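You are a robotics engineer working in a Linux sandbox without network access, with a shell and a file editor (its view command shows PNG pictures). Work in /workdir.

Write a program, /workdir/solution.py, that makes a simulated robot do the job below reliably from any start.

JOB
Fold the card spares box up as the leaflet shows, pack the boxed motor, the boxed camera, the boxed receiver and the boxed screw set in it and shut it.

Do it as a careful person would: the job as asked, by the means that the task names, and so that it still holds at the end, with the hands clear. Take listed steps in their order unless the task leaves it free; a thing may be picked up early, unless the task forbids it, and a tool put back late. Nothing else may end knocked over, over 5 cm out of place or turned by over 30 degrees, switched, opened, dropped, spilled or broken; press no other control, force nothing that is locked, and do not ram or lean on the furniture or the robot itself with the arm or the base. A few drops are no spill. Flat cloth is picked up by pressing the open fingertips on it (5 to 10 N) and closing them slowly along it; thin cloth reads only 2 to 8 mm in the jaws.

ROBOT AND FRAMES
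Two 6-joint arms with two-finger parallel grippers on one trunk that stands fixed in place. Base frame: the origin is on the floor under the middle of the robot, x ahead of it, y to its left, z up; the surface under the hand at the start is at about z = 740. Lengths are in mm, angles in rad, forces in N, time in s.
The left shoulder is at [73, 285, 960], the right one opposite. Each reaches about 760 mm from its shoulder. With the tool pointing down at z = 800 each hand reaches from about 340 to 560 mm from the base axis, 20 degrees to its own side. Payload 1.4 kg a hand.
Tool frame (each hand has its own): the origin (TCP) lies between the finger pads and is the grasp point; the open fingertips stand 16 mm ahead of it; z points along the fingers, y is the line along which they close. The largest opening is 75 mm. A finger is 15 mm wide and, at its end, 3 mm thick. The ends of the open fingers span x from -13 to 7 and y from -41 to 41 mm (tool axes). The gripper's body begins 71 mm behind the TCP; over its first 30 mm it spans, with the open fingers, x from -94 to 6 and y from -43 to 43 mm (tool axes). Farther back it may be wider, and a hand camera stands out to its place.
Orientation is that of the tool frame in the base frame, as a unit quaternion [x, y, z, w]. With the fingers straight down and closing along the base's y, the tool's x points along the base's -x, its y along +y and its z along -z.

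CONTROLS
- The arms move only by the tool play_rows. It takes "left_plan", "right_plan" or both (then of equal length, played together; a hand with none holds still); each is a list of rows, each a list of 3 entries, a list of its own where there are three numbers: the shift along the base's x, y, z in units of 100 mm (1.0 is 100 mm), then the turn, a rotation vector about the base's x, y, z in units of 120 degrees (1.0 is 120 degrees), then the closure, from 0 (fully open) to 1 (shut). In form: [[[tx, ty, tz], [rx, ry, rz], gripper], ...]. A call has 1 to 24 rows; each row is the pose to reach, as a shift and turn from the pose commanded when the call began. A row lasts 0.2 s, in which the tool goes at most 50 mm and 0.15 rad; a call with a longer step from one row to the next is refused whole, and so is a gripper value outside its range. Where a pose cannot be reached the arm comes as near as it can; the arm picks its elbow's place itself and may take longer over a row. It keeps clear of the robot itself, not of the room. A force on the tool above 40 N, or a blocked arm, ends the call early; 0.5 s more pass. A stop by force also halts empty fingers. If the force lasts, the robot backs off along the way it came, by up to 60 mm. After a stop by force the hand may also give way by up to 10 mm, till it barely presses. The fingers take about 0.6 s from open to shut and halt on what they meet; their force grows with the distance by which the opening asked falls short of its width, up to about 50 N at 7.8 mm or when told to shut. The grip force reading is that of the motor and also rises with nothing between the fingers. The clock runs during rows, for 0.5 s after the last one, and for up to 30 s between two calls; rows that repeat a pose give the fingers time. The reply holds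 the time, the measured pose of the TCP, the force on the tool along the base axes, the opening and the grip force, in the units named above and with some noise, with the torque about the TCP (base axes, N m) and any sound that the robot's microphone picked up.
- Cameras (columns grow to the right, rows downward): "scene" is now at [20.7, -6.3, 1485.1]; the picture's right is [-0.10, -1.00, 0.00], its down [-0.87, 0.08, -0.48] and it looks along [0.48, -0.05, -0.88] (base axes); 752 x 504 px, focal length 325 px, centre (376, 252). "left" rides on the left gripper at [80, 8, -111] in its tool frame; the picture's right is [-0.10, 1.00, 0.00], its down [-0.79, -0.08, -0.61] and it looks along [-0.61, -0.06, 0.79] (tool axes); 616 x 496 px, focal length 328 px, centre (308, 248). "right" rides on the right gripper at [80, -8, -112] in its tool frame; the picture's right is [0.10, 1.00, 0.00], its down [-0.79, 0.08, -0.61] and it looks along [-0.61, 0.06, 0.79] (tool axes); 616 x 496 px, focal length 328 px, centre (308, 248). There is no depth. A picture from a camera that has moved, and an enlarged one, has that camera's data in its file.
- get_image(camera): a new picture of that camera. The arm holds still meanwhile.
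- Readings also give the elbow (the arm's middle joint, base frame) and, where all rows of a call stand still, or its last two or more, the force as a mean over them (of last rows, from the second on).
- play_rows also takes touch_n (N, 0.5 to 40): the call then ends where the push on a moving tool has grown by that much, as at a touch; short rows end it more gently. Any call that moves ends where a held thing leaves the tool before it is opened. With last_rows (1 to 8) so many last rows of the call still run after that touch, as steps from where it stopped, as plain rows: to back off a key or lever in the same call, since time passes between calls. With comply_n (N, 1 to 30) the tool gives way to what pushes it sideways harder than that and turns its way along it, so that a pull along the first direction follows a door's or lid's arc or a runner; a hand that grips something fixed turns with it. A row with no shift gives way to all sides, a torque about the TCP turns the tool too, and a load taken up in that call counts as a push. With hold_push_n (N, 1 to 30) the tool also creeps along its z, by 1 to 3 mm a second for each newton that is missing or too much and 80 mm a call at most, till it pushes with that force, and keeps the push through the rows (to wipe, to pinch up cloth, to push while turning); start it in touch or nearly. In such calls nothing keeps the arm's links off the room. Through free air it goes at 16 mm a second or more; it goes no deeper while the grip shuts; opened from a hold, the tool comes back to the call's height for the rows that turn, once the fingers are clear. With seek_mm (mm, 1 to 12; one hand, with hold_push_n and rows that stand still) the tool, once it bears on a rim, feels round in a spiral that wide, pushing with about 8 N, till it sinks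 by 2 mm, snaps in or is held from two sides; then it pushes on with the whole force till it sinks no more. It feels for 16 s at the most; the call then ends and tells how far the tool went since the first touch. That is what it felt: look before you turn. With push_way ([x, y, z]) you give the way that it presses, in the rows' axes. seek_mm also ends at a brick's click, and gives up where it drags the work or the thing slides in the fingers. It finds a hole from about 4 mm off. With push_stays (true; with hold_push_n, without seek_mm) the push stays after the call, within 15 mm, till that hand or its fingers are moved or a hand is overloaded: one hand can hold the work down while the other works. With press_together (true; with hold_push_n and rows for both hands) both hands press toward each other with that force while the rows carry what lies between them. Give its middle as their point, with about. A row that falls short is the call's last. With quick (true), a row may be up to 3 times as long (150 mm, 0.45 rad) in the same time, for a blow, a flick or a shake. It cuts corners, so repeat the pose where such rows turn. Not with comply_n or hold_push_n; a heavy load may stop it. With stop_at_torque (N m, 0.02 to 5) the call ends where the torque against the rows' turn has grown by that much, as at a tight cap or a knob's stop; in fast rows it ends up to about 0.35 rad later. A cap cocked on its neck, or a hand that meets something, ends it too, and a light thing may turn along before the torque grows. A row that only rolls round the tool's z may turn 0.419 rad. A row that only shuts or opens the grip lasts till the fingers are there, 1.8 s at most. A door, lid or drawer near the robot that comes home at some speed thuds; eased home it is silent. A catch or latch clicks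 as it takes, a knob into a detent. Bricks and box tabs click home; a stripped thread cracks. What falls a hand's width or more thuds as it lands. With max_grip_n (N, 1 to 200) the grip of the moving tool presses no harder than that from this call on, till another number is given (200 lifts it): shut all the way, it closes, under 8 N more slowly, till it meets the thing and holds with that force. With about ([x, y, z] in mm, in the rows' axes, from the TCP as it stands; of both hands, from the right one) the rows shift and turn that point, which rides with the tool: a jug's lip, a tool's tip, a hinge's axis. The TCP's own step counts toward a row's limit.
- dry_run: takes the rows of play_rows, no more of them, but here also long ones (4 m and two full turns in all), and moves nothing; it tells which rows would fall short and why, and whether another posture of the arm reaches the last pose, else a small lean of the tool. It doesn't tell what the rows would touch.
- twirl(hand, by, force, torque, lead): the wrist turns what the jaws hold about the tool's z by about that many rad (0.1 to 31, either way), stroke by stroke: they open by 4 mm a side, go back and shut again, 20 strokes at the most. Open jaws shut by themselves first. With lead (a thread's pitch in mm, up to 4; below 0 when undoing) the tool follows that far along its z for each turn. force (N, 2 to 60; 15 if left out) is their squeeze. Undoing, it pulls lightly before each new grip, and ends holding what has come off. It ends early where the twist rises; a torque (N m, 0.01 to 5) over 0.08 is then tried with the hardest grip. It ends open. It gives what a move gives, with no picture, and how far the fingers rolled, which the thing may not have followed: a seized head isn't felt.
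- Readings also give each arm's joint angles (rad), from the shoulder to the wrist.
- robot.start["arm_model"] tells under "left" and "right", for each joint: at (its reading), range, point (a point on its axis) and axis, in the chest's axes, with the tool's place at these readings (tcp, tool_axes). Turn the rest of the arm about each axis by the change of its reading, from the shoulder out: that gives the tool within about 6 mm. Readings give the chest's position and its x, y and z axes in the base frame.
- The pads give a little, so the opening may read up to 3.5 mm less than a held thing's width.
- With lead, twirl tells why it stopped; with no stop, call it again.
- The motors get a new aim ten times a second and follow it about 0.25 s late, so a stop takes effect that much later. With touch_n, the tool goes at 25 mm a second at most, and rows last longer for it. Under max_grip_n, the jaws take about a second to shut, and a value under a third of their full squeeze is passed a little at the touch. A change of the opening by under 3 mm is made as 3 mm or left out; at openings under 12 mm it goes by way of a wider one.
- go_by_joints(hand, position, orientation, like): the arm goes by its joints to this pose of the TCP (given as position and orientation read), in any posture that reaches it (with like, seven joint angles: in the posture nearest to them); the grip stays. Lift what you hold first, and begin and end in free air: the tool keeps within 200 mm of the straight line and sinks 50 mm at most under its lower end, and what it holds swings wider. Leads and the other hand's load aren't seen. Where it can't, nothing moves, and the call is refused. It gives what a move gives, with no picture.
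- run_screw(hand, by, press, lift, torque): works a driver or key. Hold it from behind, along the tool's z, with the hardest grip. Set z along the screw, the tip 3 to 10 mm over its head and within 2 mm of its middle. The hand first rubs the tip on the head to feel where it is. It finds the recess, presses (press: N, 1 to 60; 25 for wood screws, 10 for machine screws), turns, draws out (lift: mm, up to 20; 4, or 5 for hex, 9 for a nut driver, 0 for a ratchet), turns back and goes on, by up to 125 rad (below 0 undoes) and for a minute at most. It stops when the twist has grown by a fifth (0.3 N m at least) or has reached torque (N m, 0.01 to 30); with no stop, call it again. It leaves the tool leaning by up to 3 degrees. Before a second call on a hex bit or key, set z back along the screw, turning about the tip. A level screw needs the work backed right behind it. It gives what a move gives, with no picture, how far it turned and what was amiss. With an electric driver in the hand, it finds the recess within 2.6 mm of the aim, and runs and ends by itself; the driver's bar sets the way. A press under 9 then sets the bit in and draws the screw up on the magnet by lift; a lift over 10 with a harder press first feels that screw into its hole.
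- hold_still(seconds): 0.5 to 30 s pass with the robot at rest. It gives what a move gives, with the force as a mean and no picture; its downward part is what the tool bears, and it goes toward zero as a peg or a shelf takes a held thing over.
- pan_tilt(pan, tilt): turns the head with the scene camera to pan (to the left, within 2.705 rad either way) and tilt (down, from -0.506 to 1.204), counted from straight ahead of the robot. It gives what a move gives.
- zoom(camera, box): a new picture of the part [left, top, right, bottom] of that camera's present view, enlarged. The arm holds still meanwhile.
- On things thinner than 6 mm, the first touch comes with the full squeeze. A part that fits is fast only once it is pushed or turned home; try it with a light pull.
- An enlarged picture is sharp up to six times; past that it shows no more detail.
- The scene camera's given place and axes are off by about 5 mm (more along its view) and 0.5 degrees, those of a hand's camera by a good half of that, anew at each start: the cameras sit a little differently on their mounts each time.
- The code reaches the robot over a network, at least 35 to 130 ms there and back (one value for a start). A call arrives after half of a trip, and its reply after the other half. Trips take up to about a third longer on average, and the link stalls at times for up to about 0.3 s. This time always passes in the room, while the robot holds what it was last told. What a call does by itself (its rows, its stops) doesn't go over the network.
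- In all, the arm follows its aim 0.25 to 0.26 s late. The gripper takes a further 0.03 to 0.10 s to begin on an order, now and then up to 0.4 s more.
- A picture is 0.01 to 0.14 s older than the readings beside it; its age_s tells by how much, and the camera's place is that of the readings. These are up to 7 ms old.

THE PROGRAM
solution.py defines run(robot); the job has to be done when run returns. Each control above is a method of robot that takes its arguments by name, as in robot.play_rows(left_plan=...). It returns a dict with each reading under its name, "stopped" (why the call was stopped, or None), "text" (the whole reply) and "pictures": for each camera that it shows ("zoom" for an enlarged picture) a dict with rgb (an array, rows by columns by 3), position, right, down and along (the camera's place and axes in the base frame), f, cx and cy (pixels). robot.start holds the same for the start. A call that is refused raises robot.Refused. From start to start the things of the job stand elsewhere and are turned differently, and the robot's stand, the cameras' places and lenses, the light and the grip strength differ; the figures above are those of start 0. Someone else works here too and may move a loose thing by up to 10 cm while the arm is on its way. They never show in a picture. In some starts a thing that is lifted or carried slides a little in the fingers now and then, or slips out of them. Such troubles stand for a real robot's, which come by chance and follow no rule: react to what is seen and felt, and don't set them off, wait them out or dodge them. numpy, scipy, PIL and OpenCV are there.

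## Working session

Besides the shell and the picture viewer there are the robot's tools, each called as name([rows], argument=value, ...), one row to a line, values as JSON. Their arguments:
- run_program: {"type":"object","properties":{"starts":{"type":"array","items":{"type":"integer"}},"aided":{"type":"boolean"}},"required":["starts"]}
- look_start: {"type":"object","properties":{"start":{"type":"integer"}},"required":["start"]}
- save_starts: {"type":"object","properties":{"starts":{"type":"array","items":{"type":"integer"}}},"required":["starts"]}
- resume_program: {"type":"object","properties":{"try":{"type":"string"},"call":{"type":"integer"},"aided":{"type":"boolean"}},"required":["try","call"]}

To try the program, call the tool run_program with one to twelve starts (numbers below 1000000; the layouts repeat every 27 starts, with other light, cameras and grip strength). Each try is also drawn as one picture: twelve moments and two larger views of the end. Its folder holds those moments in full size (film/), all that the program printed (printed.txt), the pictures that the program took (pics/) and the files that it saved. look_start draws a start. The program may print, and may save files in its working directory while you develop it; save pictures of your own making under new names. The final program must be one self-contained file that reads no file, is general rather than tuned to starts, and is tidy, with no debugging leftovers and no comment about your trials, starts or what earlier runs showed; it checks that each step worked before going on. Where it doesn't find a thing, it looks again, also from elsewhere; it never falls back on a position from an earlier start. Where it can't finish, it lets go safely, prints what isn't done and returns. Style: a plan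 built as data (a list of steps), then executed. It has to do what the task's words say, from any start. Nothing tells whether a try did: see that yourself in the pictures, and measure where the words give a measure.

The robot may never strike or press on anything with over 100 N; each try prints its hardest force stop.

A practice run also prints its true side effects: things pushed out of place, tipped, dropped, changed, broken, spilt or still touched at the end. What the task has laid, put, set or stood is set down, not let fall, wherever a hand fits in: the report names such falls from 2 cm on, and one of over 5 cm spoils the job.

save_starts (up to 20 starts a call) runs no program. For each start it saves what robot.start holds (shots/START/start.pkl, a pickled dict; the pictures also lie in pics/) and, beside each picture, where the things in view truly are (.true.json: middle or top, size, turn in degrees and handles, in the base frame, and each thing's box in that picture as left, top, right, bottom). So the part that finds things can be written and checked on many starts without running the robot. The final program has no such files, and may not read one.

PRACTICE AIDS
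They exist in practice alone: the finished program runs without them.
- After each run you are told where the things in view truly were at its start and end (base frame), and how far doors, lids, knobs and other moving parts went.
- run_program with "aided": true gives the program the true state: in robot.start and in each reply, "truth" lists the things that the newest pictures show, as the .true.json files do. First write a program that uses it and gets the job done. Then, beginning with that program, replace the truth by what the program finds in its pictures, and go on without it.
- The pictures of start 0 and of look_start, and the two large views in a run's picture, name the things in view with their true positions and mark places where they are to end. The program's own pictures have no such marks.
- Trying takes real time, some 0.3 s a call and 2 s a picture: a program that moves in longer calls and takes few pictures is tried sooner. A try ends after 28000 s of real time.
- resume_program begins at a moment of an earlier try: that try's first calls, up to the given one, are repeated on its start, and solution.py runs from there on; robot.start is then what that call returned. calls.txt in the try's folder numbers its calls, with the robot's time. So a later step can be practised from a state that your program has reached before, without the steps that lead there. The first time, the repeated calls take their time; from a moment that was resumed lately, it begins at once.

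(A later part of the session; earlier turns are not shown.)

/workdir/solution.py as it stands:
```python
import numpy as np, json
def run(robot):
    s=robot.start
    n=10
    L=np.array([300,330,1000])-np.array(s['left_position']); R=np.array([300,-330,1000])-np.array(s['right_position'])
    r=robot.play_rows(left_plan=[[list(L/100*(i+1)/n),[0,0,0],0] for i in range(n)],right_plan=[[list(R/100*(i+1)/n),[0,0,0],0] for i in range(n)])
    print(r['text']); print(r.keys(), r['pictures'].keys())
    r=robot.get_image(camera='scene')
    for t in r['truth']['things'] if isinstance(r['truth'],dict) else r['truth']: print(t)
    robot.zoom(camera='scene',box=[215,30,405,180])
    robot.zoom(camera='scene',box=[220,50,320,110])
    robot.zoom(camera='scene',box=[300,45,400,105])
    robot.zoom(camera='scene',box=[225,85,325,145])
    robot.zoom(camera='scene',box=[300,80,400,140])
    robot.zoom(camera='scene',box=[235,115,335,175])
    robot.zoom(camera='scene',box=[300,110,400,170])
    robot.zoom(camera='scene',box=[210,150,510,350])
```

```bash
cd /workdir; ls runs/003_start0 runs/003_start0/*/; cat runs/003_start0/calls.txt; head -40 runs/003_start0/printed.txt
```

```text
runs/003_start0:
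calls.txt
film
film.png
pics
printed.txt
solution.py

runs/003_start0/film/:
00_0s.png
01_0s.png
02_0s.png
03_3s.png
04_3s.png
05_3s.png
06_3s.png
07_3s.png
08_3s.png
09_4s.png
10_4s.png
11_4s.png

runs/003_start0/pics/:
000_left.json
000_left.png
000_right.json
000_right.png
000_scene.json
000_scene.png
002_scene.json
002_scene.png
003_zoom.json
003_zoom.png
004_zoom.json
004_zoom.png
005_zoom.json
005_zoom.png
006_zoom.json
006_zoom.png
007_zoom.json
007_zoom.png
008_zoom.json
008_zoom.png
009_zoom.json
009_zoom.png
010_zoom.json
010_zoom.png
1 2.6 s play_rows
2 2.7 s get_image
3 2.9 s zoom
4 3.0 s zoom
5 3.1 s zoom
6 3.3 s zoom
7 3.4 s zoom
8 3.5 s zoom
9 3.7 s zoom
10 3.8 s zoom
t: 2.6
left_position: [298.3, 331.6, 992.0]
left_orientation: [-0.01, 1.0, 0.008, 0.004]
left_force: [-2.2, 1.3, -1.8]
left_torque: [-0.01, -0.05, 0.05]
left_width: 75.0
left_finger_force: 0.0
left_joint angles: [-0.105, 0.038, 0.0, 1.738, 1.358, 1.587, -0.086]
left_elbow: [90.0, 303.0, 1224.1]
right_position: [300.6, -328.4, 998.9]
right_orientation: [0.004, 1.0, 0.003, -0.009]
right_force: [4.2, -0.5, 1.5]
right_torque: [-0.02, 0.04, -0.05]
right_width: 75.0
right_finger_force: 0.0
right_joint angles: [-0.103, 0.072, 0.0, 1.681, 1.408, 1.567, -0.096]
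right_elbow: [98.8, -304.0, 1222.9]
left joints allow a turn about the tool's z of: [1.92, -2.269]
right joints allow a turn about the tool's z of: [2.269, -1.92]
chest position: [0.2, 0.0, 960.0]
chest axes: [[1.0, 0.0, 0.0], [0.0, 1.0, 0.0], [0.0, 0.0, 1.0]]
head pan, tilt: [-0.096, 1.068]
dict_keys(['stopped', 'text', 't', 'left_position', 'left_orientation', 'left_force', 'left_torque', 'left_width', 'left_finger_force', 'left_joint angles', 'left_elbow', 'right_position', 'right_orientation', 'right_force', 'right_torque', 'right_width', 'right_finger_force', 'right_joint angles', 'right_elbow', "left joints allow a turn about the tool's z of", "right joints allow a turn about the tool's z of", 'chest position', 'chest axes', 'head pan, tilt', 'truth', 'pictures']) dict_keys([])
{'name': 'card spares box', 'centre': [415.0, 50.0, 741.0], 'size': [193.0, 153.0, 3.0], 'yaw': -67.0, 'tilt': 0, 'foot_top_z': [740.0, 743.0]}
{'name': 'boxed motor', 'centre': [338.0, -191.0, 759.0], 'size': [44.0, 44.0, 30.0], 'yaw': -84.0, 'tilt': 0, 'foot_top_z': [744.0, 774.0]}
{'name': 'card spares box inside', 'top': [416.0, 50.0, 743.0], 'size': [166.0, 116.0], 'yaw': -67.0}
{'name': 'boxed camera', 'centre': [354.0, -279.0, 758.0], 'size': [52.0, 38.0, 28.0], 'yaw': -76.0, 'tilt': 0, 'foot_top_z': [744.0, 772.0]}
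{'name': 'boxed receiver', 'centre': [429.0, -176.0, 754.0], 'size': [54.0, 34.0, 20.0], 'yaw': -83.0, 'tilt': 0, 'foot_top_z': [744.0, 764.0]}
{'name': 'boxed screw set', 'centre': [445.0, -265.0, 755.0], 'size': [48.0, 34.0, 22.0], 'yaw': -76.0, 'tilt': 0, 'foot_top_z': [744.0, 766.0]}
{'name': 'order tray', 'centre': [392.0, -228.0, 745.0], 'size': [200.0, 200.0, 10.0], 'yaw': -80.0, 'tilt': 0, 'foot_top_z': [740.0, 750.0]}
{'name': 'card spares box left side', 'centre': [368.0, 159.0, 741.0], 'moves': 'turns', 'axis': [0.92, 0.39, 0.0], 'pivot': [377.0, 138.0, 741.0], 'now': 0.0, 'shut_open': [90.0, 0.0]}
{'name': 'card spares box left back ear', 'centre': [459.0, 198.0, 741.0], 'handles': [[480.0, 197.0, 741.0]], 'moves': 'turns', 'axis': [0.39, -0.92, 0.0], 'pivot': [435.0, 189.0, 741.0], 'now': 0.0, 'shut_open': [90.0, 0.0]}
{'name': 'card spares box left front ear', 'centre': [274.0, 119.0, 741.0], 'handles': [[258.0, 102.0, 741.0]], 'moves': 'turns', 'axis': [-0.39, 0.92, 0.0], 'pivot': [300.0, 131.0, 741.0], 'now': -0.0, 'shut_open': [90.0, 0.0]}
{'name': 'card spares box right front ear', 'centre': [368.0, -100.0, 741.0], 'handles': [[346.0, -105.0, 741.0]], 'moves': 'turns', 'axis': [-0.39, 0.92, 0.0], 'pivot': [395.0, -89.0, 741.0], 'now': -0.0, 'shut_open': [90.0, 0.0]}
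{'name': 'card spares box left lid wing', 'centre': [552.0, 227.0, 741.0], 'handles': [[557.0, 242.0, 741.0]], 'moves': 'turns', 'axis': [0.92, 0.39, 0.0], 'pivot': [556.0, 210.0, 741.0], 'now': 0.0, 'shut_open': [90.0, 0.0]}
{'name': 'landing pad', 'centre': [607.0, -363.0, 764.0], 'corners': [[523.0, -298.0, 753.0], [631.0, -475.0, 777.0], [736.0, -466.0, 755.0], [567.0, -254.0, 741.0]], 'top_z': 830.0, 'own_corners': [[616.0, -369.0, 741.0], [533.0, -275.0, 750.0], [596.0, -312.0, 830.0], [711.0, -477.0, 741.0]], 'lies_open': 0.19}
{'name': 'card spares box right side', 'centre': [462.0, -60.0, 741.0], 'moves': 'turns', 'axis': [-0.92, -0.39, 0.0], 'pivot': [453.0, -39.0, 741.0], 'now': 0.0, 'shut_open': [90.0, 0.0]}
{'name': 'card spares box back wall', 'centre': [506.0, 89.0, 741.0], 'moves': 'turns', 'axis': [0.39, -0.92, 0.0], 'pivot': [485.0, 80.0, 741.0], 'now': -0.0, 'shut_open': [90.0, 0.0]}
{'name': 'card spares box front wall', 'centre': [324.0, 10.0, 741.0], 'moves': 'turns', 'axis': [-0.39, 0.92, 0.0], 'pivot': [345.0, 19.0, 741.0], 'now': -0.0, 'shut_open': [90.0, 0.0]}
```

View /workdir/runs/003_start0/film.png

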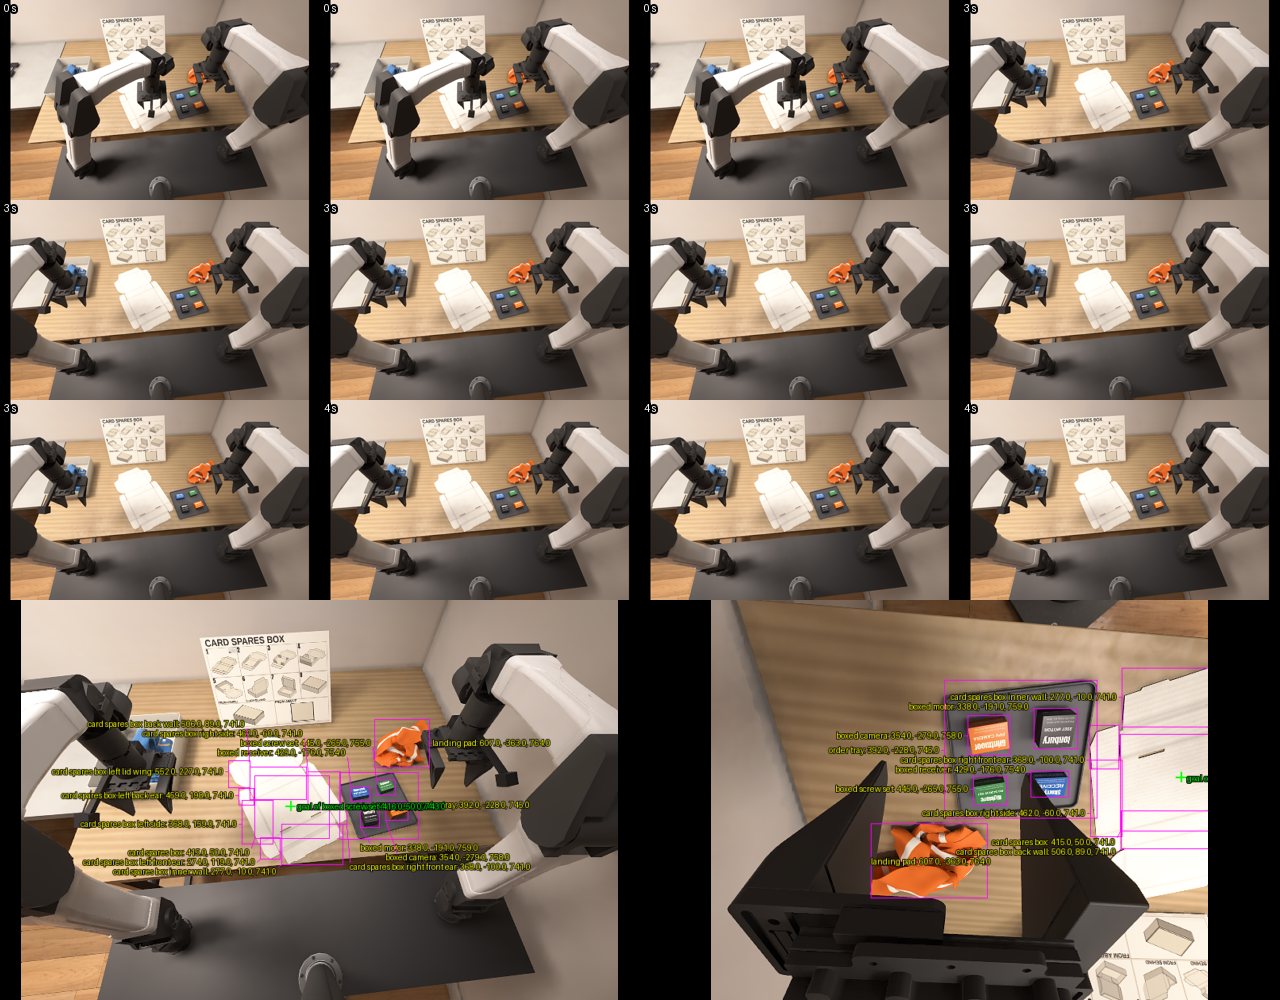

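View /workdir/runs/003_start0/pics/003_zoom.png

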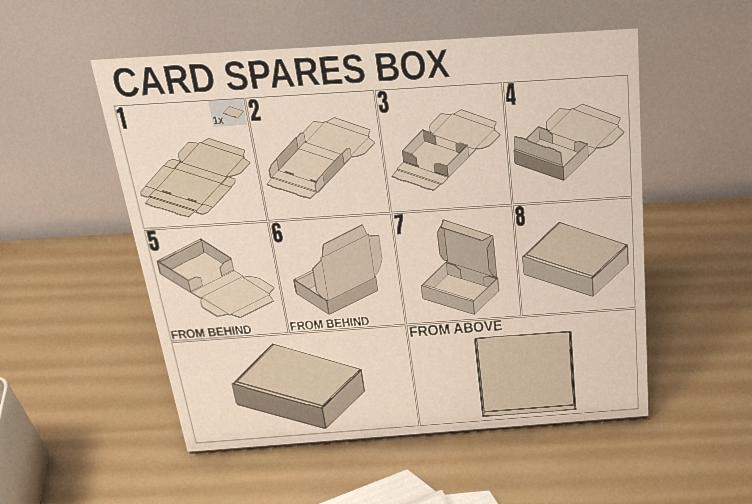

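View /workdir/runs/003_start0/pics/010_zoom.png

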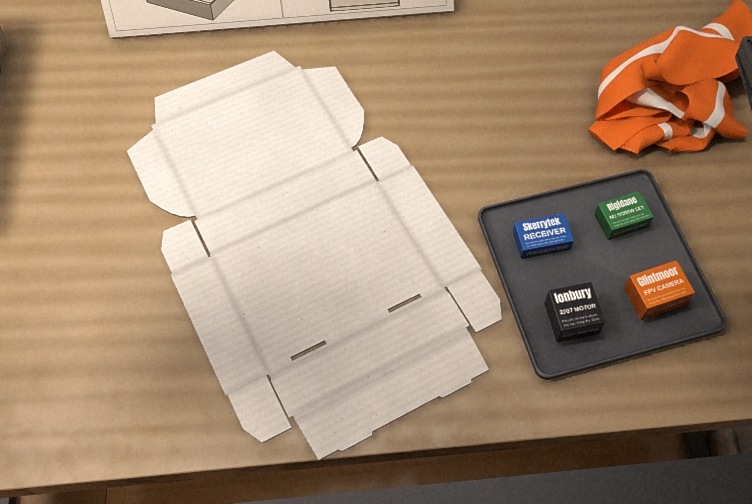

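```bash
cd /workdir; python3 -c "
from PIL import Image
ims=[Image.open('runs/003_start0/pics/00%d_zoom.png'%i) for i in range(4,10)]
print([i.size for i in ims])
w,h=ims[0].size
W=Image.new('RGB',(w*2,h*3))
for k,i in enumerate(ims): W.paste(i,((k%2)*w,(k//2)*h))
W.save('pics/leaf.png')
"; cat runs/003_start0/pics/010_zoom.json
```

```text
[(752, 504), (752, 504), (752, 504), (752, 504), (752, 504), (752, 504)]
{"position": [20.7, -6.3, 1485.1], "right": [-0.095, -0.9955, 0.0], "down": [-0.872, 0.0832, -0.4824], "along": [0.4802, -0.0458, -0.876], "f": 813.7, "cx": 416.1, "cy": 257.0, "age_s": 0.037}
```

View /workdir/pics/leaf.png

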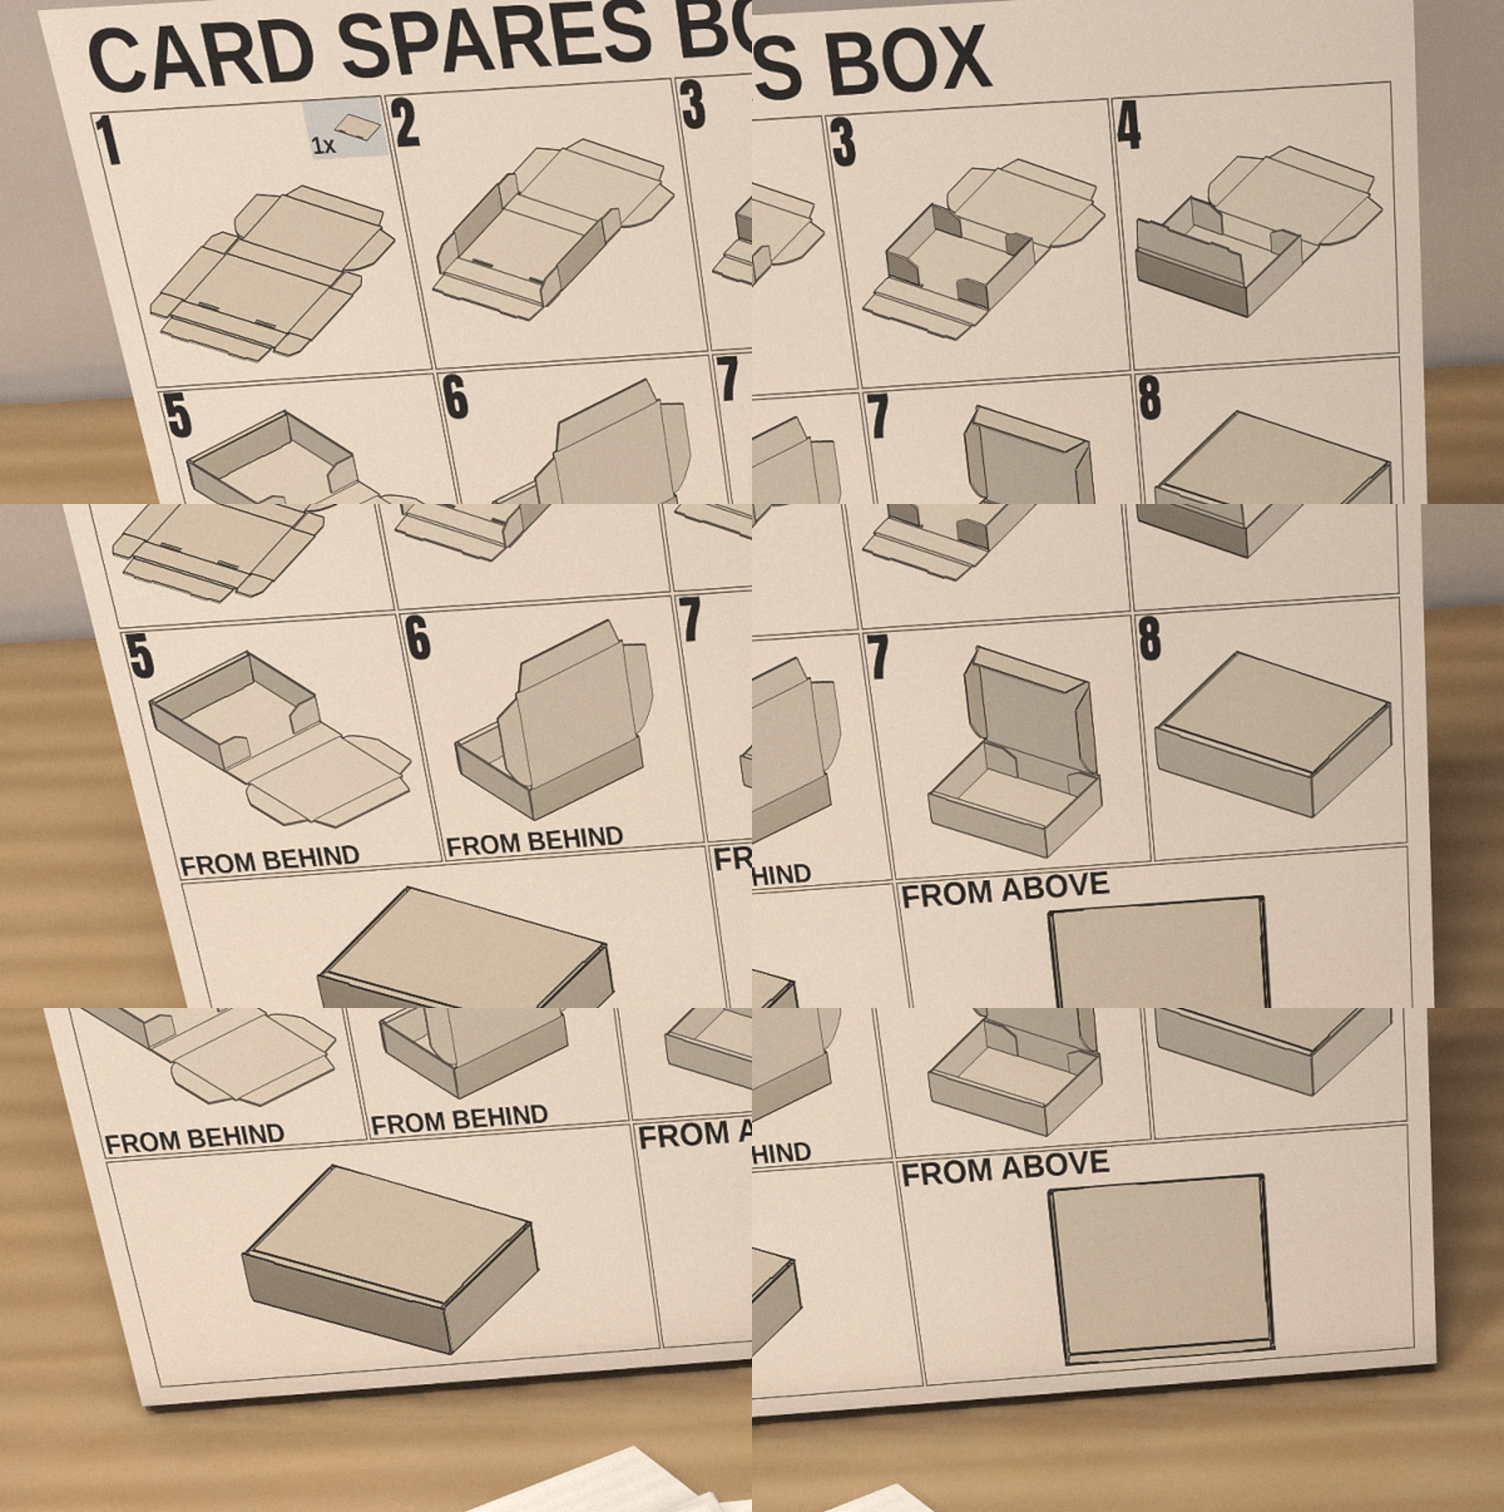

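```bash
cd /workdir; mkdir -p dev; cat > dev/util.py <<'EOF'
import json, numpy as np, cv2
from PIL import Image
def load(p):
    p=p.replace('.png','').replace('.json','')
    d=json.load(open(p+'.json'))
    d={k:(np.array(v) if isinstance(v,list) else v) for k,v in d.items()}
    d['rgb']=np.array(Image.open(p+'.png').convert('RGB'))
    return d
def proj(c,P):
    Q=np.asarray(P,float)-c['position']
    z=Q@c['along']
    return np.stack([c['cx']+c['f']*(Q@c['right'])/z, c['cy']+c['f']*(Q@c['down'])/z],-1)
def rect(c,cen,ang,z,ur,vr,s):
    us=np.arange(ur[1],ur[0],-1/s); vs=np.arange(vr[1],vr[0],-1/s)
    V,U=np.meshgrid(vs,us)
    ca,sa=np.cos(ang),np.sin(ang)
    P=np.stack([cen[0]+ca*U-sa*V,cen[1]+sa*U+ca*V,np.full_like(U,z)],-1)
    px=proj(c,P).astype(np.float32)
    return cv2.remap(c['rgb'],px[...,0]-.5,px[...,1]-.5,cv2.INTER_CUBIC)
EOF
python3 -c "
import sys; sys.path.insert(0,'dev')
from util import *
import json
c=load('runs/003_start0/pics/010_zoom')
im=rect(c,(415.5,50),np.radians(23),742,(-200,330),(-170,170),3)
im=np.clip((im.astype(float)-120)*2,0,255).astype(np.uint8)
for u in range(-200,331,50):
    cv2.line(im,(0,(330-u)*3),(20,(330-u)*3),(255,0,0),1); cv2.putText(im,str(u),(22,(330-u)*3+4),0,.5,(255,0,0))
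for v in range(-150,151,50):
    cv2.line(im,((170-v)*3,0),((170-v)*3,20),(255,0,0),1); cv2.putText(im,str(v),((170-v)*3-10,35),0,.5,(255,0,0))
Image.fromarray(im).save('pics/rect.png')
import collections
acc=collections.defaultdict(list)
for s in range(27):
    T={}
    for c in ['scene','left','right']:
        for t in json.load(open('shots/%d/pics/000_%s.true.json'%(s,c)))['things']: T[t['name']]=t
    b=T['card spares box']; a=np.radians(b['yaw']+90); R=np.array([[np.cos(a),np.sin(a)],[-np.sin(a),np.cos(a)]])
    for n,t in T.items():
        if 'pivot' in t:
            f=lambda p:R@(np.array(p[:2])-b['centre'][:2])
            acc[n].append(np.r_[f(t['pivot']),f(t['centre']),f(t.get('handles',[t['centre']])[0])])
        elif 'size' in t: acc[n+' size'].append(t['size'])
        else: acc[n].append(t['centre'])
for n,v in acc.items(): print(n,len(v),np.mean(v,0).round(1),np.std(v,0).round(1))
"
```

```text
card spares box size 27 [193. 153.   3.] [0. 0. 0.]
boxed motor size 27 [44. 44. 30.] [0. 0. 0.]
card spares box inside size 27 [166. 116.] [0. 0.]
boxed camera size 27 [52. 38. 28.] [0. 0. 0.]
boxed receiver size 27 [54. 34. 20.] [0. 0. 0.]
boxed screw set size 27 [48. 34. 22.] [0. 0. 0.]
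card spares box inner wall 27 [-1.286e+02 -1.000e-01 -1.507e+02 -1.000e-01 -1.648e+02  0.000e+00] [0.4 0.9 0.4 0.9 0.4 1. ]
card spares box wall top 27 [-121.7   -0.  -125.2   -0.  -125.2   -0. ] [0.4 0.7 0.3 0.9 0.3 0.9]
card spares box front wall 27 [-76.6   0.  -99.4  -0.1 -99.4  -0.1] [0.4 0.6 0.3 0.7 0.3 0.7]
card spares box left front ear 26 [ -73.4  119.7 -102.   118.8 -124.1  109.6] [0.7 0.4 0.8 0.6 0.7 0.9]
card spares box right front ear 27 [ -73.3 -119.8 -101.9 -119.  -124.1 -114.9] [0.8 0.7 0.8 0.8 0.8 0.8]
card spares box left side 25 [-1.000e-01  9.650e+01 -1.000e-01  1.192e+02 -1.000e-01  1.192e+02] [0.7 0.4 0.7 0.4 0.7 0.4]
order tray size 27 [200. 200.  10.] [0. 0. 0.]
card spares box right side 27 [-1.000e-01 -9.650e+01 -1.000e-01 -1.192e+02 -1.000e-01 -1.192e+02] [0.7 0.4 0.7 0.4 0.7 0.4]
card spares box back wall 24 [76.5  0.1 99.3 -0.  99.3 -0. ] [0.4 0.6 0.4 0.6 0.4 0.6]
card spares box left back ear 1 [ 72.7 120.1  98.3 119.  117.3 109.9] [0. 0. 0. 0. 0. 0.]
card spares box right back ear 23 [  73.  -119.8   98.4 -118.9  117.5 -114.7] [0.8 0.5 0.8 0.6 0.8 0.7]
landing pad 7 [ 585.6 -305.9  764. ] [45.2 31.9  0. ]
card spares box right lid wing 2 [ 193.8  -91.3  196.4 -108.5  206.3 -120.3] [0.5 1.5 0.3 1.2 1.  1.3]
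```

View /workdir/pics/rect.png

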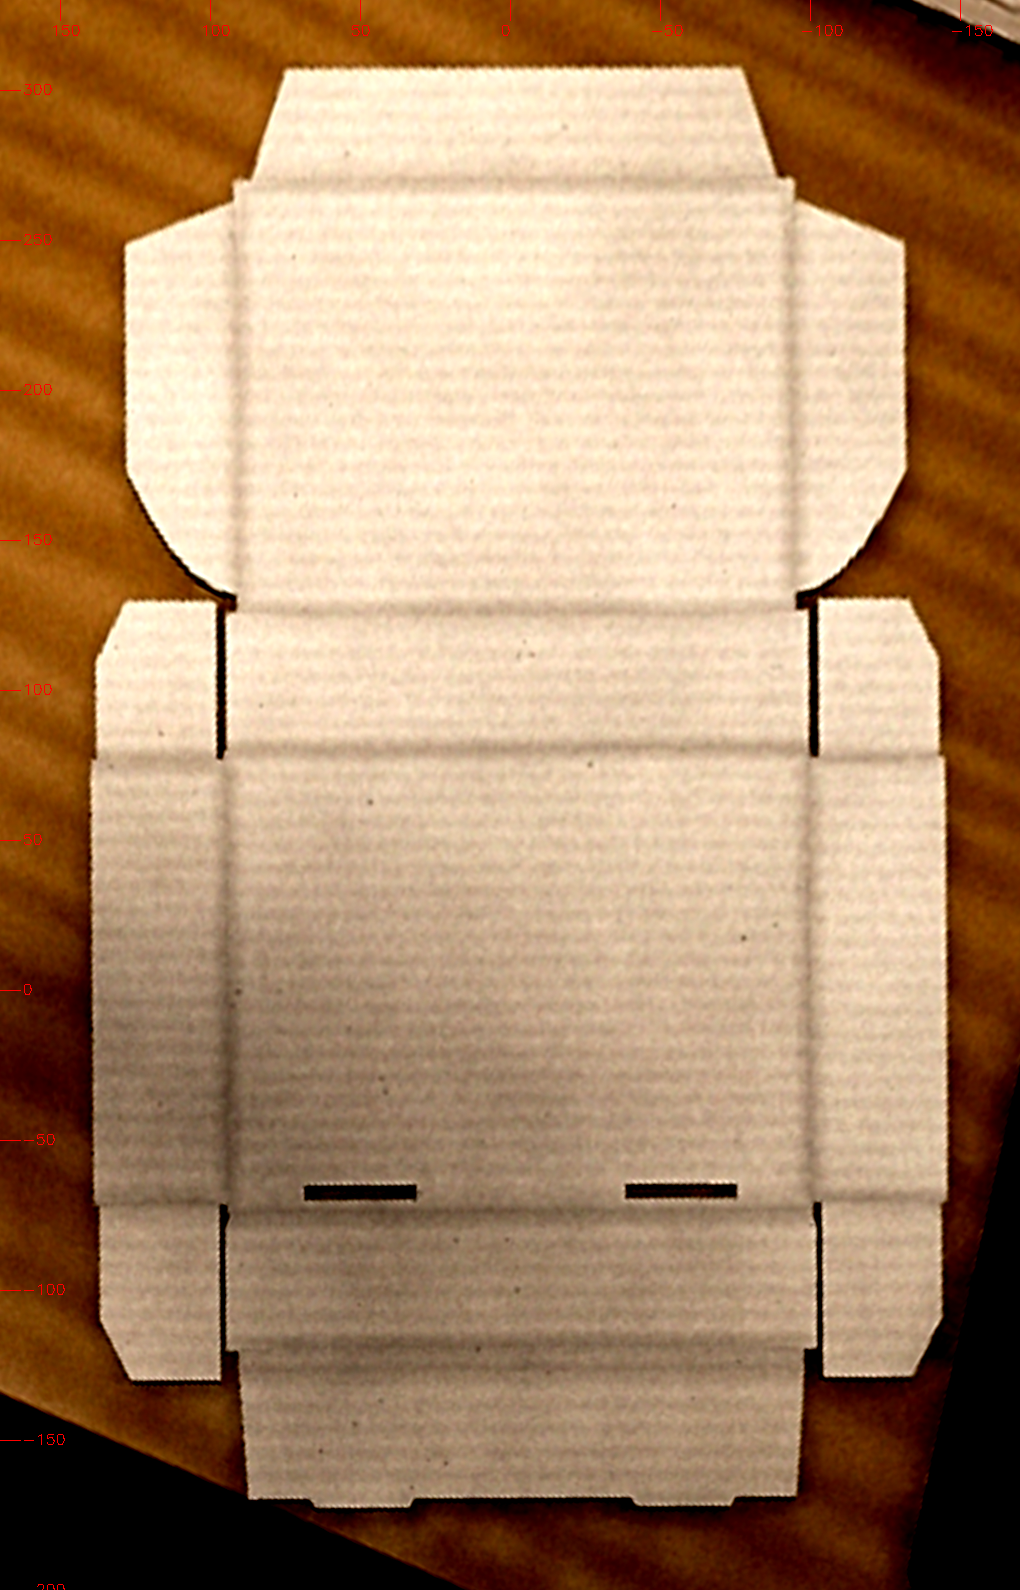

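```bash
cd /workdir
cat > dev/kin.py <<'EOF'
import numpy as np, pickle
from scipy.spatial.transform import Rotation as Rot
def poe(m,q):
    R=np.array(m['tool_axes']).T; p=np.array(m['tcp'],float)
    pts=np.array(m['point'],float); ax=np.array(m['axis'],float)
    for i in range(6,-1,-1):
        if i==2: continue
        a=ax[i]/np.linalg.norm(ax[i]); D=Rot.from_rotvec(a*(q[i]-m['at'][i])).as_matrix(); o=pts[i].copy()
        p=o+D@(p-o); R=D@R
        pts[i+1:]=o+(pts[i+1:]-o)@D.T; ax[i+1:]=ax[i+1:]@D.T
    return p,R,pts,ax
if __name__=='__main__':
    np.set_printoptions(suppress=True,precision=4,linewidth=150)
    for h in ['left','right']:
        A=[]
        for s in range(27):
            st=pickle.load(open('/workdir/shots/%d/start.pkl'%s,'rb'))
            p,R,pts,ax=poe(st['arm_model'][h],[0,0,0,np.pi/2,0,np.pi/2,0])
            A.append(np.vstack([p,R.T,pts,ax]))
        print(h); print(np.hstack([np.mean(A,0),np.std(A,0)]))
EOF
python3 dev/kin.py; python3 -c "
import pickle
for s in range(0,27,3):
    st=pickle.load(open('/workdir/shots/%d/start.pkl'%s,'rb'))
    print(s,st['left_position'],st['right_position'],st['head pan, tilt'],[(k,v['f'],v['rgb'].shape[:2]) for k,v in st['pictures'].items()],st['pictures']['scene']['position'])
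"; pip list 2>/dev/null
```

```text
left
[[565.3023 300.0131 280.0109   0.047    0.0486   0.064 ]
 [  0.      -0.      -1.       0.0001   0.       0.    ]
 [ -0.       1.      -0.       0.0001   0.       0.0001]
 [  1.       0.       0.       0.       0.0001   0.0001]
 [ 60.     300.     -40.9      0.       0.       0.    ]
 [ 79.9944 299.9708  -0.       0.0298   0.0267   0.    ]
 [ 79.9944 299.9708  -0.       0.0298   0.0267   0.    ]
 [ 79.9997 299.9797 263.9981   0.0273   0.034    0.0336]
 [324.993  299.977  324.0037   0.0276   0.0276   0.0375]
 [398.9987 300.002  363.5238   0.0416   0.0335   0.0552]
 [434.2945 300.0056 324.017    0.025    0.031    0.0579]
 [  0.       0.      -1.       0.       0.       0.    ]
 [ -0.       1.       0.       0.0001   0.       0.    ]
 [  0.       0.       0.       0.       0.       0.    ]
 [ -0.       1.      -0.       0.0001   0.       0.    ]
 [ -0.       1.       0.       0.0001   0.       0.    ]
 [ -0.      -0.       1.       0.0001   0.       0.    ]
 [ -1.      -0.      -0.       0.       0.0001   0.0001]]
right
[[ 565.3072 -300.0039  280.0118    0.0564    0.0435    0.0574]
 [   0.       -0.       -1.        0.0001    0.0001    0.    ]
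 [   0.        1.        0.        0.0001    0.        0.0001]
 [   1.       -0.        0.        0.        0.0001    0.0001]
 [  60.     -300.      -40.9       0.        0.        0.    ]
 [  80.0096 -299.9837   -0.        0.0271    0.029     0.    ]
 [  80.0096 -299.9837   -0.        0.0271    0.029     0.    ]
 [  79.9968 -299.9769  263.9888    0.035     0.0252    0.026 ]
 [ 324.9994 -299.9696  324.0061    0.0378    0.0308    0.0287]
 [ 399.0096 -300.0017  363.5031    0.059     0.0362    0.0544]
 [ 434.2998 -300.0039  324.0025    0.0398    0.0285    0.0536]
 [   0.        0.        1.        0.        0.        0.    ]
 [   0.        1.        0.        0.0001    0.        0.    ]
 [   0.        0.        0.        0.        0.        0.    ]
 [   0.        1.       -0.        0.0001    0.        0.    ]
 [   0.        1.       -0.        0.0001    0.        0.    ]
 [   0.        0.       -1.        0.0001    0.        0.    ]
 [   1.       -0.        0.        0.        0.0001    0.0001]]
0 [272.8, -3.4, 954.3] [310.7, -245.3, 1005.5] [-0.096, 1.068] [('scene', 324.6, (504, 752)), ('right', 327.8, (496, 616)), ('left', 327.8, (496, 616))] [  20.7   -6.3 1485.1]
3 [309.1, 121.7, 975.8] [307.9, -127.2, 951.0] [0.201, 1.098] [('scene', 325.9, (504, 752)), ('right', 327.8, (496, 616)), ('left', 327.8, (496, 616))] [  17.6   12.9 1483.1]
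6 [250.6, 100.8, 1014.5] [307.5, -125.2, 980.2] [0.134, 1.073] [('scene', 370.1, (504, 752)), ('right', 327.8, (496, 616)), ('left', 327.8, (496, 616))] [  20.     8.9 1484.7]
9 [271.7, 22.0, 952.5] [311.6, -242.5, 983.5] [-0.086, 1.14] [('scene', 372.8, (504, 752)), ('right', 327.8, (496, 616)), ('left', 327.8, (496, 616))] [  15.6   -5.3 1480.5]
12 [263.3, 70.6, 993.1] [309.4, -244.8, 997.7] [-0.049, 1.133] [('scene', 297.2, (504, 752)), ('right', 327.8, (496, 616)), ('left', 327.8, (496, 616))] [  16.3   -3.1 1480.8]
15 [303.1, 145.8, 1011.1] [300.1, -143.9, 977.4] [0.068, 1.077] [('scene', 338.8, (504, 752)), ('right', 327.8, (496, 616)), ('left', 327.8, (496, 616))] [  20.3    4.5 1484.5]
18 [258.6, 80.8, 990.0] [314.8, -108.6, 950.8] [0.12, 0.941] [('scene', 290.7, (504, 752)), ('right', 327.8, (496, 616)), ('left', 327.8, (496, 616))] [  28.8    9.  1494.2]
21 [334.1, 213.0, 973.5] [321.2, -86.6, 951.0] [0.122, 1.119] [('scene', 380.7, (504, 752)), ('right', 327.8, (496, 616)), ('left', 327.8, (496, 616))] [  16.9    7.7 1481.8]
24 [261.0, 71.7, 978.9] [358.3, -165.4, 950.8] [-0.143, 1.126] [('scene', 379.5, (504, 752)), ('right', 327.8, (496, 616)), ('left', 327.8, (496, 616))] [  16.2   -9.  1481.3]
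```

```bash
cd /workdir
cat > dev/lib.py <<'EOF'
import numpy as np, cv2, pickle
from scipy.spatial.transform import Rotation as Rot
np.set_printoptions(suppress=True, precision=1, linewidth=170)
HANDS = ('left', 'right')
SIDE = {'left': 1.0, 'right': -1.0}
LIMITS = np.array([[-2.583, 3.019], [-1.536, 2.059], [0.035, 3.054], [-1.536, 1.536], [0.035, 3.107], [-2.059, 2.059]])
TOOL0 = np.array([[0., 0, 1], [0, 1, 0], [-1, 0, 0]])
X, Y, Z = np.eye(3)
def vec(*a): return np.array(a, float)
def unit(v): return np.asarray(v, float) / np.linalg.norm(v)
def expm(v): return cv2.Rodrigues(np.asarray(v, float))[0]
def logm(R): return Rot.from_matrix(R).as_rotvec()
def rx(a): return expm(X * a)
def ry(a): return expm(Y * a)
def rz(a): return expm(Z * a)
rad = np.radians
def chain(h, q):
    s = -SIDE[h]
    R0 = rz(s * q[0]); b = vec(60, 300 * SIDE[h], 960)
    p1 = b + R0 @ vec(20, 0, 0); R1 = R0 @ ry(q[1])
    p2 = p1 + R1 @ vec(0, 0, 264); R2 = R1 @ ry(q[2] - np.pi / 2)
    p3 = p2 + R2 @ vec(245, 0, 60); R3 = R2 @ ry(q[3])
    p4 = p3 + R3 @ vec(74, 0, 0); R4 = R3 @ rz(-s * (q[4] - np.pi / 2))
    R = R4 @ rx(s * q[5]) @ TOOL0
    pts = np.array([b, p1, p2, p3, p4, p4])
    axes = np.array([s * Z, R0[:, 1], R0[:, 1], R0[:, 1], -s * R3[:, 2], s * R4[:, 0]])
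    return p4 + R @ vec(44, 0, 166.3), R, pts, axes
def fk(h, q): return chain(h, q)[:2]
def ik(h, p, R):
    s = -SIDE[h]
    w = p - R @ vec(44, 0, 166.3) - vec(60, 300 * SIDE[h], 960)
    yaw = np.arctan2(w[1], w[0])
    M = rz(-yaw) @ R @ TOOL0.T
    z = M[:, 0]
    pitch = np.arctan2(-z[2], z[0]); swing = np.arcsin(np.clip(z[1], -1, 1))
    N = rz(-swing) @ ry(-pitch) @ M
    roll = np.arctan2(N[2, 1], N[1, 1])
    r = np.hypot(w[0], w[1]) - 20 - 74 * np.cos(pitch); e = w[2] + 74 * np.sin(pitch)
    d = np.hypot(r, e); a, b = 264.0, np.hypot(245, 60)
    if d > a + b - 0.5 or d < 60: return None
    q1 = np.arctan2(r, e) - np.arccos((a * a + d * d - b * b) / (2 * a * d))
    q2 = np.pi - np.arccos((a * a + b * b - d * d) / (2 * a * b)) + np.arctan2(60, 245)
    return vec(s * yaw, q1, q2, pitch - (q1 + q2 - np.pi / 2), np.pi / 2 - s * swing, s * roll)
def margin(h, p, R):
    q = ik(h, p, R)
    if q is None: return -1.0
    lo = LIMITS[:, 0].copy(); lo[2] = 0.5
    return float(np.min(np.minimum(q - lo, LIMITS[:, 1] - q)))
def tool(z, x):
    z = unit(z); x = unit(np.asarray(x, float) - z * np.dot(x, z))
    return np.column_stack([x, np.cross(z, x), z])
DOWN = tool(-Z, -X)

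class Rig:
    def __init__(s, robot):
        s.robot = robot; s.log = []; s.n = 0
        s.take(robot.start); s.n = 0
        s.cmd = {h: s.read(h) for h in HANDS}
        s.grip = {h: float(np.clip(1 - robot.start[h + '_width'] / 75, 0, 1)) for h in HANDS}
    def take(s, r, keep=False):
        s.last = r if 'left_position' in r else s.last
        s.n += 1
        e = {k: v for k, v in r.items() if k not in ('pictures',)}
        e['cams'] = {k: {a: b for a, b in v.items() if a != 'rgb'} for k, v in r['pictures'].items()}
        e['cmd'] = dict(getattr(s, 'cmd', {})); e['n'] = s.n; e['grip'] = dict(getattr(s, 'grip', {}))
        s.log.append(e)
        return r
    def save(s): pickle.dump(s.log, open('log.pkl', 'wb'))
    def read(s, h): return np.array(s.last[h + '_position'], float), Rot.from_quat(s.last[h + '_orientation']).as_matrix()
    def q(s, h): return np.delete(np.array(s.last[h + '_joint angles']), 2)
    def play(s, paths, step=45., turn=0.14, hold=0, **kw):
        """paths: hand -> list of (p, R, grip) of equal length"""
        hs = list(paths)
        prev = {h: (*s.cmd[h], s.grip[h]) for h in hs}
        rows = {h: [] for h in hs}
        for k in range(len(paths[hs[0]])):
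            nxt = {h: tuple(a if a is not None else b for a, b in zip(paths[h][k], prev[h])) for h in hs}
            n = max(1, *[int(np.ceil(max(np.linalg.norm(nxt[h][0] - prev[h][0]) / step, np.linalg.norm(logm(nxt[h][1] @ prev[h][1].T)) / turn))) for h in hs])
            for h in hs:
                w = logm(nxt[h][1] @ prev[h][1].T)
                for i in range(1, n + 1):
                    t = i / n
                    rows[h].append((prev[h][0] + t * (nxt[h][0] - prev[h][0]), expm(w * t) @ prev[h][1], prev[h][2] + t * (nxt[h][2] - prev[h][2])))
            prev = nxt
        for h in hs: rows[h] += [rows[h][-1]] * hold
        for i in range(0, len(rows[hs[0]]), 24):
            plan = {h + '_plan': [[((p - s.cmd[h][0]) / 100).tolist(), (logm(R @ s.cmd[h][1].T) / rad(120)).tolist(), float(np.clip(g, 0, 1))] for p, R, g in rows[h][i:i + 24]] for h in hs}
            off = {h: (s.cmd[h][0] - s.read(h)[0], s.cmd[h][1] @ s.read(h)[1].T) for h in hs}
            r = s.robot.play_rows(**plan, **kw)
            for h in hs:
                p, R, g = rows[h][i:i + 24][-1]; s.cmd[h] = (p, R); s.grip[h] = g
            s.take(r)
            extra = [l for l in r['text'].split('\n') if not l.startswith(('t:', 'left_', 'right_', 'chest', 'head', 'left joints', 'right joints'))]
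            if extra: print('  #', s.n, ' | '.join(extra)[:300])
            if r['stopped']:
                for h in hs: s.cmd[h] = (s.read(h)[0] + off[h][0], off[h][1] @ s.read(h)[1])
                return r
        return r
    def go(s, h, p=None, R=None, g=None, **kw): return s.play({h: [(None if p is None else np.asarray(p, float), R, g)]}, **kw)
    def image(s, cam): return s.take(s.robot.get_image(camera=cam))['pictures'][cam]
    def zoom(s, cam, box): return s.take(s.robot.zoom(camera=cam, box=[int(b) for b in box]))['pictures']['zoom']
    def zoom_at(s, P, size):
        c = s.scene
        d = np.asarray(P, float) - c['position']; z = d @ c['along']
        u = c['cx'] + c['f'] * (d @ c['right']) / z; v = c['cy'] + c['f'] * (d @ c['down']) / z
        hh = c['f'] * size / z / 2; w = hh * 752 / 504
        u = np.clip(u, w, 752 - w); v = np.clip(v, hh, 504 - hh)
        return s.zoom('scene', [u - w, v - hh, u + w, v + hh])
    def truth(s):
        T = {}
        for e in s.log:
            t = e.get('truth') or []
            for a in (t['things'] if isinstance(t, dict) else t): T[a['name'].replace('card spares box ', '')] = dict(a, n=e['n'])
        return T
    def show(s, tag=''):
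        T = s.truth(); b = T['card spares box']; n = max(t['n'] for t in T.values())
        print(s.n, tag, 'box', b['centre'], b['yaw'], b['tilt'], ' '.join('%s=%.0f' % (''.join(w[0] for w in k.split()), t['now']) for k, t in sorted(T.items()) if 'now' in t and t['n'] == n and abs(t['now']) > .5), '' if n == s.n else '(old)')
EOF
cat > dev/mk.sh <<'EOF'
#!/bin/bash
cd /workdir; cat dev/lib.py "$@" > solution.py
EOF
chmod +x dev/mk.sh
cat > dev/e1.py <<'EOF'
def run(robot):
    g = Rig(robot); g.scene = robot.start['pictures']['scene']
    for h in HANDS: print(fk(h, g.q(h))[0] - g.read(h)[0], (ik(h, *g.read(h)) - g.q(h)) * 1000)
    # right camera looks at the left gripper
    Rr = tool(vec(0.3, 1, -0.75), -Z)
    g.play({'left': [(vec(400, 130, 900), DOWN, 0)], 'right': [(vec(330, -90, 880), Rr, 0)]})
    g.image('right'); g.zoom_at(vec(400,130,950), 250)
    g.go('left', None, rz(-np.pi / 2) @ DOWN); g.image('right'); g.zoom_at(vec(400,130,950), 250)
    g.go('left', None, None, 1); g.image('right'); g.image('left')
    g.go('left', vec(430, 100, 1000), tool(vec(1, -.4, 0), -Z), 0); g.zoom_at(vec(370,125,1020), 200)
    g.go('left', None, None, 1); g.zoom_at(vec(370,125,1020), 200)
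    g.go('left', None, tool(vec(1, -.4, 0), -Y), 1); g.zoom_at(vec(370,125,1000), 250)
    g.show()
    g.save()
EOF
dev/mk.sh dev/e1.py; python3 -c "
from solution import *
print(ik('right',vec(330, -90, 880),tool(vec(0.3, 1, -0.75), -Z)), ik('left',vec(400,130,900),rz(-np.pi/2)@DOWN),ik('left',vec(430, 100, 1000), tool(vec(1, -.4, 0), -Y)))"
```

```text
[ 0.4 -0.   2.5 -0.1  0.9 -0.6] [ 0.6  0.5  1.5  1.1  1.6 -1. ] [ 0.4  0.1  2.7 -1.3  1.6  1.6]
```

run_program(starts=[0], aided=true)

```text
start 0: the program ran to its end; ended at 17 s after 15 calls; force stops 0; side effects: none; picture: runs/004_start0/film.png
truly, at the start (base frame, mm): card spares box middle [415.0, 50.0, 741.0], turned -67.0 degrees; boxed motor middle [338.0, -191.0, 759.0], turned -84.0 degrees; card spares box inside top [416.0, 50.0, 743.0], turned -67.0 degrees; boxed camera middle [354.0, -279.0, 758.0], turned -76.0 degrees; boxed receiver middle [429.0, -176.0, 754.0], turned -83.0 degrees; boxed screw set middle [445.0, -265.0, 755.0], turned -76.0 degrees; card spares box inner wall middle [277.0, -10.0, 741.0], turned to 0.0 degrees (shut 90.0, open 0.0); card spares box wall top middle [300.0, 0.0, 741.0], turned to -0.0 degrees (shut 90.0, open 0.0); card spares box front wall middle [324.0, 10.0, 741.0], turned to -0.0 degrees (shut 90.0, open 0.0); card spares box left front ear middle [274.0, 119.0, 741.0], turned to -0.0 degrees (shut 90.0, open 0.0); card spares box right front ear middle [368.0, -100.0, 741.0], turned to -0.0 degrees (shut 90.0, open 0.0); card spares box left side middle [368.0, 159.0, 741.0], turned to 0.0 degrees (shut 90.0, open 0.0); order tray middle [392.0, -228.0, 745.0], turned -80.0 degrees; card spares box right side middle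 [462.0, -60.0, 741.0], turned to 0.0 degrees (shut 90.0, open 0.0); card spares box back wall middle [506.0, 89.0, 741.0], turned to -0.0 degrees (shut 90.0, open 0.0); card spares box left back ear middle [459.0, 198.0, 741.0], turned to 0.0 degrees (shut 90.0, open 0.0)
truly, at the end (base frame, mm): card spares box middle [415.0, 50.0, 741.0], turned -67.0 degrees; boxed motor middle [338.0, -191.0, 759.0], turned -84.0 degrees; card spares box inside top [416.0, 50.0, 743.0], turned -67.0 degrees; boxed camera middle [354.0, -279.0, 758.0], turned -76.0 degrees; card spares box right front ear middle [368.0, -100.0, 741.0], turned to -0.0 degrees (shut 90.0, open 0.0); card spares box wall top middle [300.0, 0.0, 741.0], turned to -0.0 degrees (shut 90.0, open 0.0); card spares box inner wall middle [277.0, -10.0, 741.0], turned to 0.0 degrees (shut 90.0, open 0.0); card spares box front wall middle [324.0, 10.0, 741.0], turned to -0.0 degrees (shut 90.0, open 0.0); card spares box right side middle [462.0, -60.0, 741.0], turned to 0.0 degrees (shut 90.0, open 0.0); order tray middle [392.0, -228.0, 745.0], turned -80.0 degrees; card spares box back wall middle [506.0, 89.0, 741.0], turned to -0.0 degrees (shut 90.0, open 0.0); card spares box left front ear middle [274.0, 119.0, 741.0], turned to -0.0 degrees (shut 90.0, open 0.0); card spares box right back ear middle [552.0, -21.0, 741.0], turned to 0.0 degrees (shut 90.0, open 0.0); card spares box left side middle [368.0, 159.0, 741.0], turned to 0.0 degrees (shut 90.0, open 0.0); card spares box left back ear middle [459.0, 198.0, 741.0], turned to 0.0 degrees (shut 90.0, open 0.0); card spares box lid middle [592.0, 126.0, 741.0], turned to 0.0 degrees (shut 90.0, open 0.0)
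truly, parts that move: card spares box inner wall turns from 90 (shut) to 0 (open) degrees: 0 at the start, 0 to 0 on the way, 0 at the end; card spares box wall top turns from 90 (shut) to 0 (open) degrees: -0 at the start, -0 to -0 on the way, -0 at the end; card spares box front wall turns from 90 (shut) to 0 (open) degrees: -0 at the start, -0 to -0 on the way, -0 at the end; card spares box left front ear turns from 90 (shut) to 0 (open) degrees: -0 at the start, -0 to -0 on the way, -0 at the end; card spares box right front ear turns from 90 (shut) to 0 (open) degrees: -0 at the start, -0 to -0 on the way, -0 at the end; card spares box left side turns from 90 (shut) to 0 (open) degrees: 0 at the start, 0 to 0 on the way, 0 at the end; card spares box right side turns from 90 (shut) to 0 (open) degrees: 0 at the start, 0 to 0 on the way, 0 at the end; card spares box back wall turns from 90 (shut) to 0 (open) degrees: -0 at the start, -0 to -0 on the way, -0 at the end
[-0.  -0.1  0.1] [ 0.8  1.2 -1.6  1.7  2.  -0.3]
[-0.1 -0.2 -0.2] [ 1.7 -0.7 -0.4 -0.3  2.   0.7]
15  box [415.0, 50.0, 741.0] -67.0 0
```

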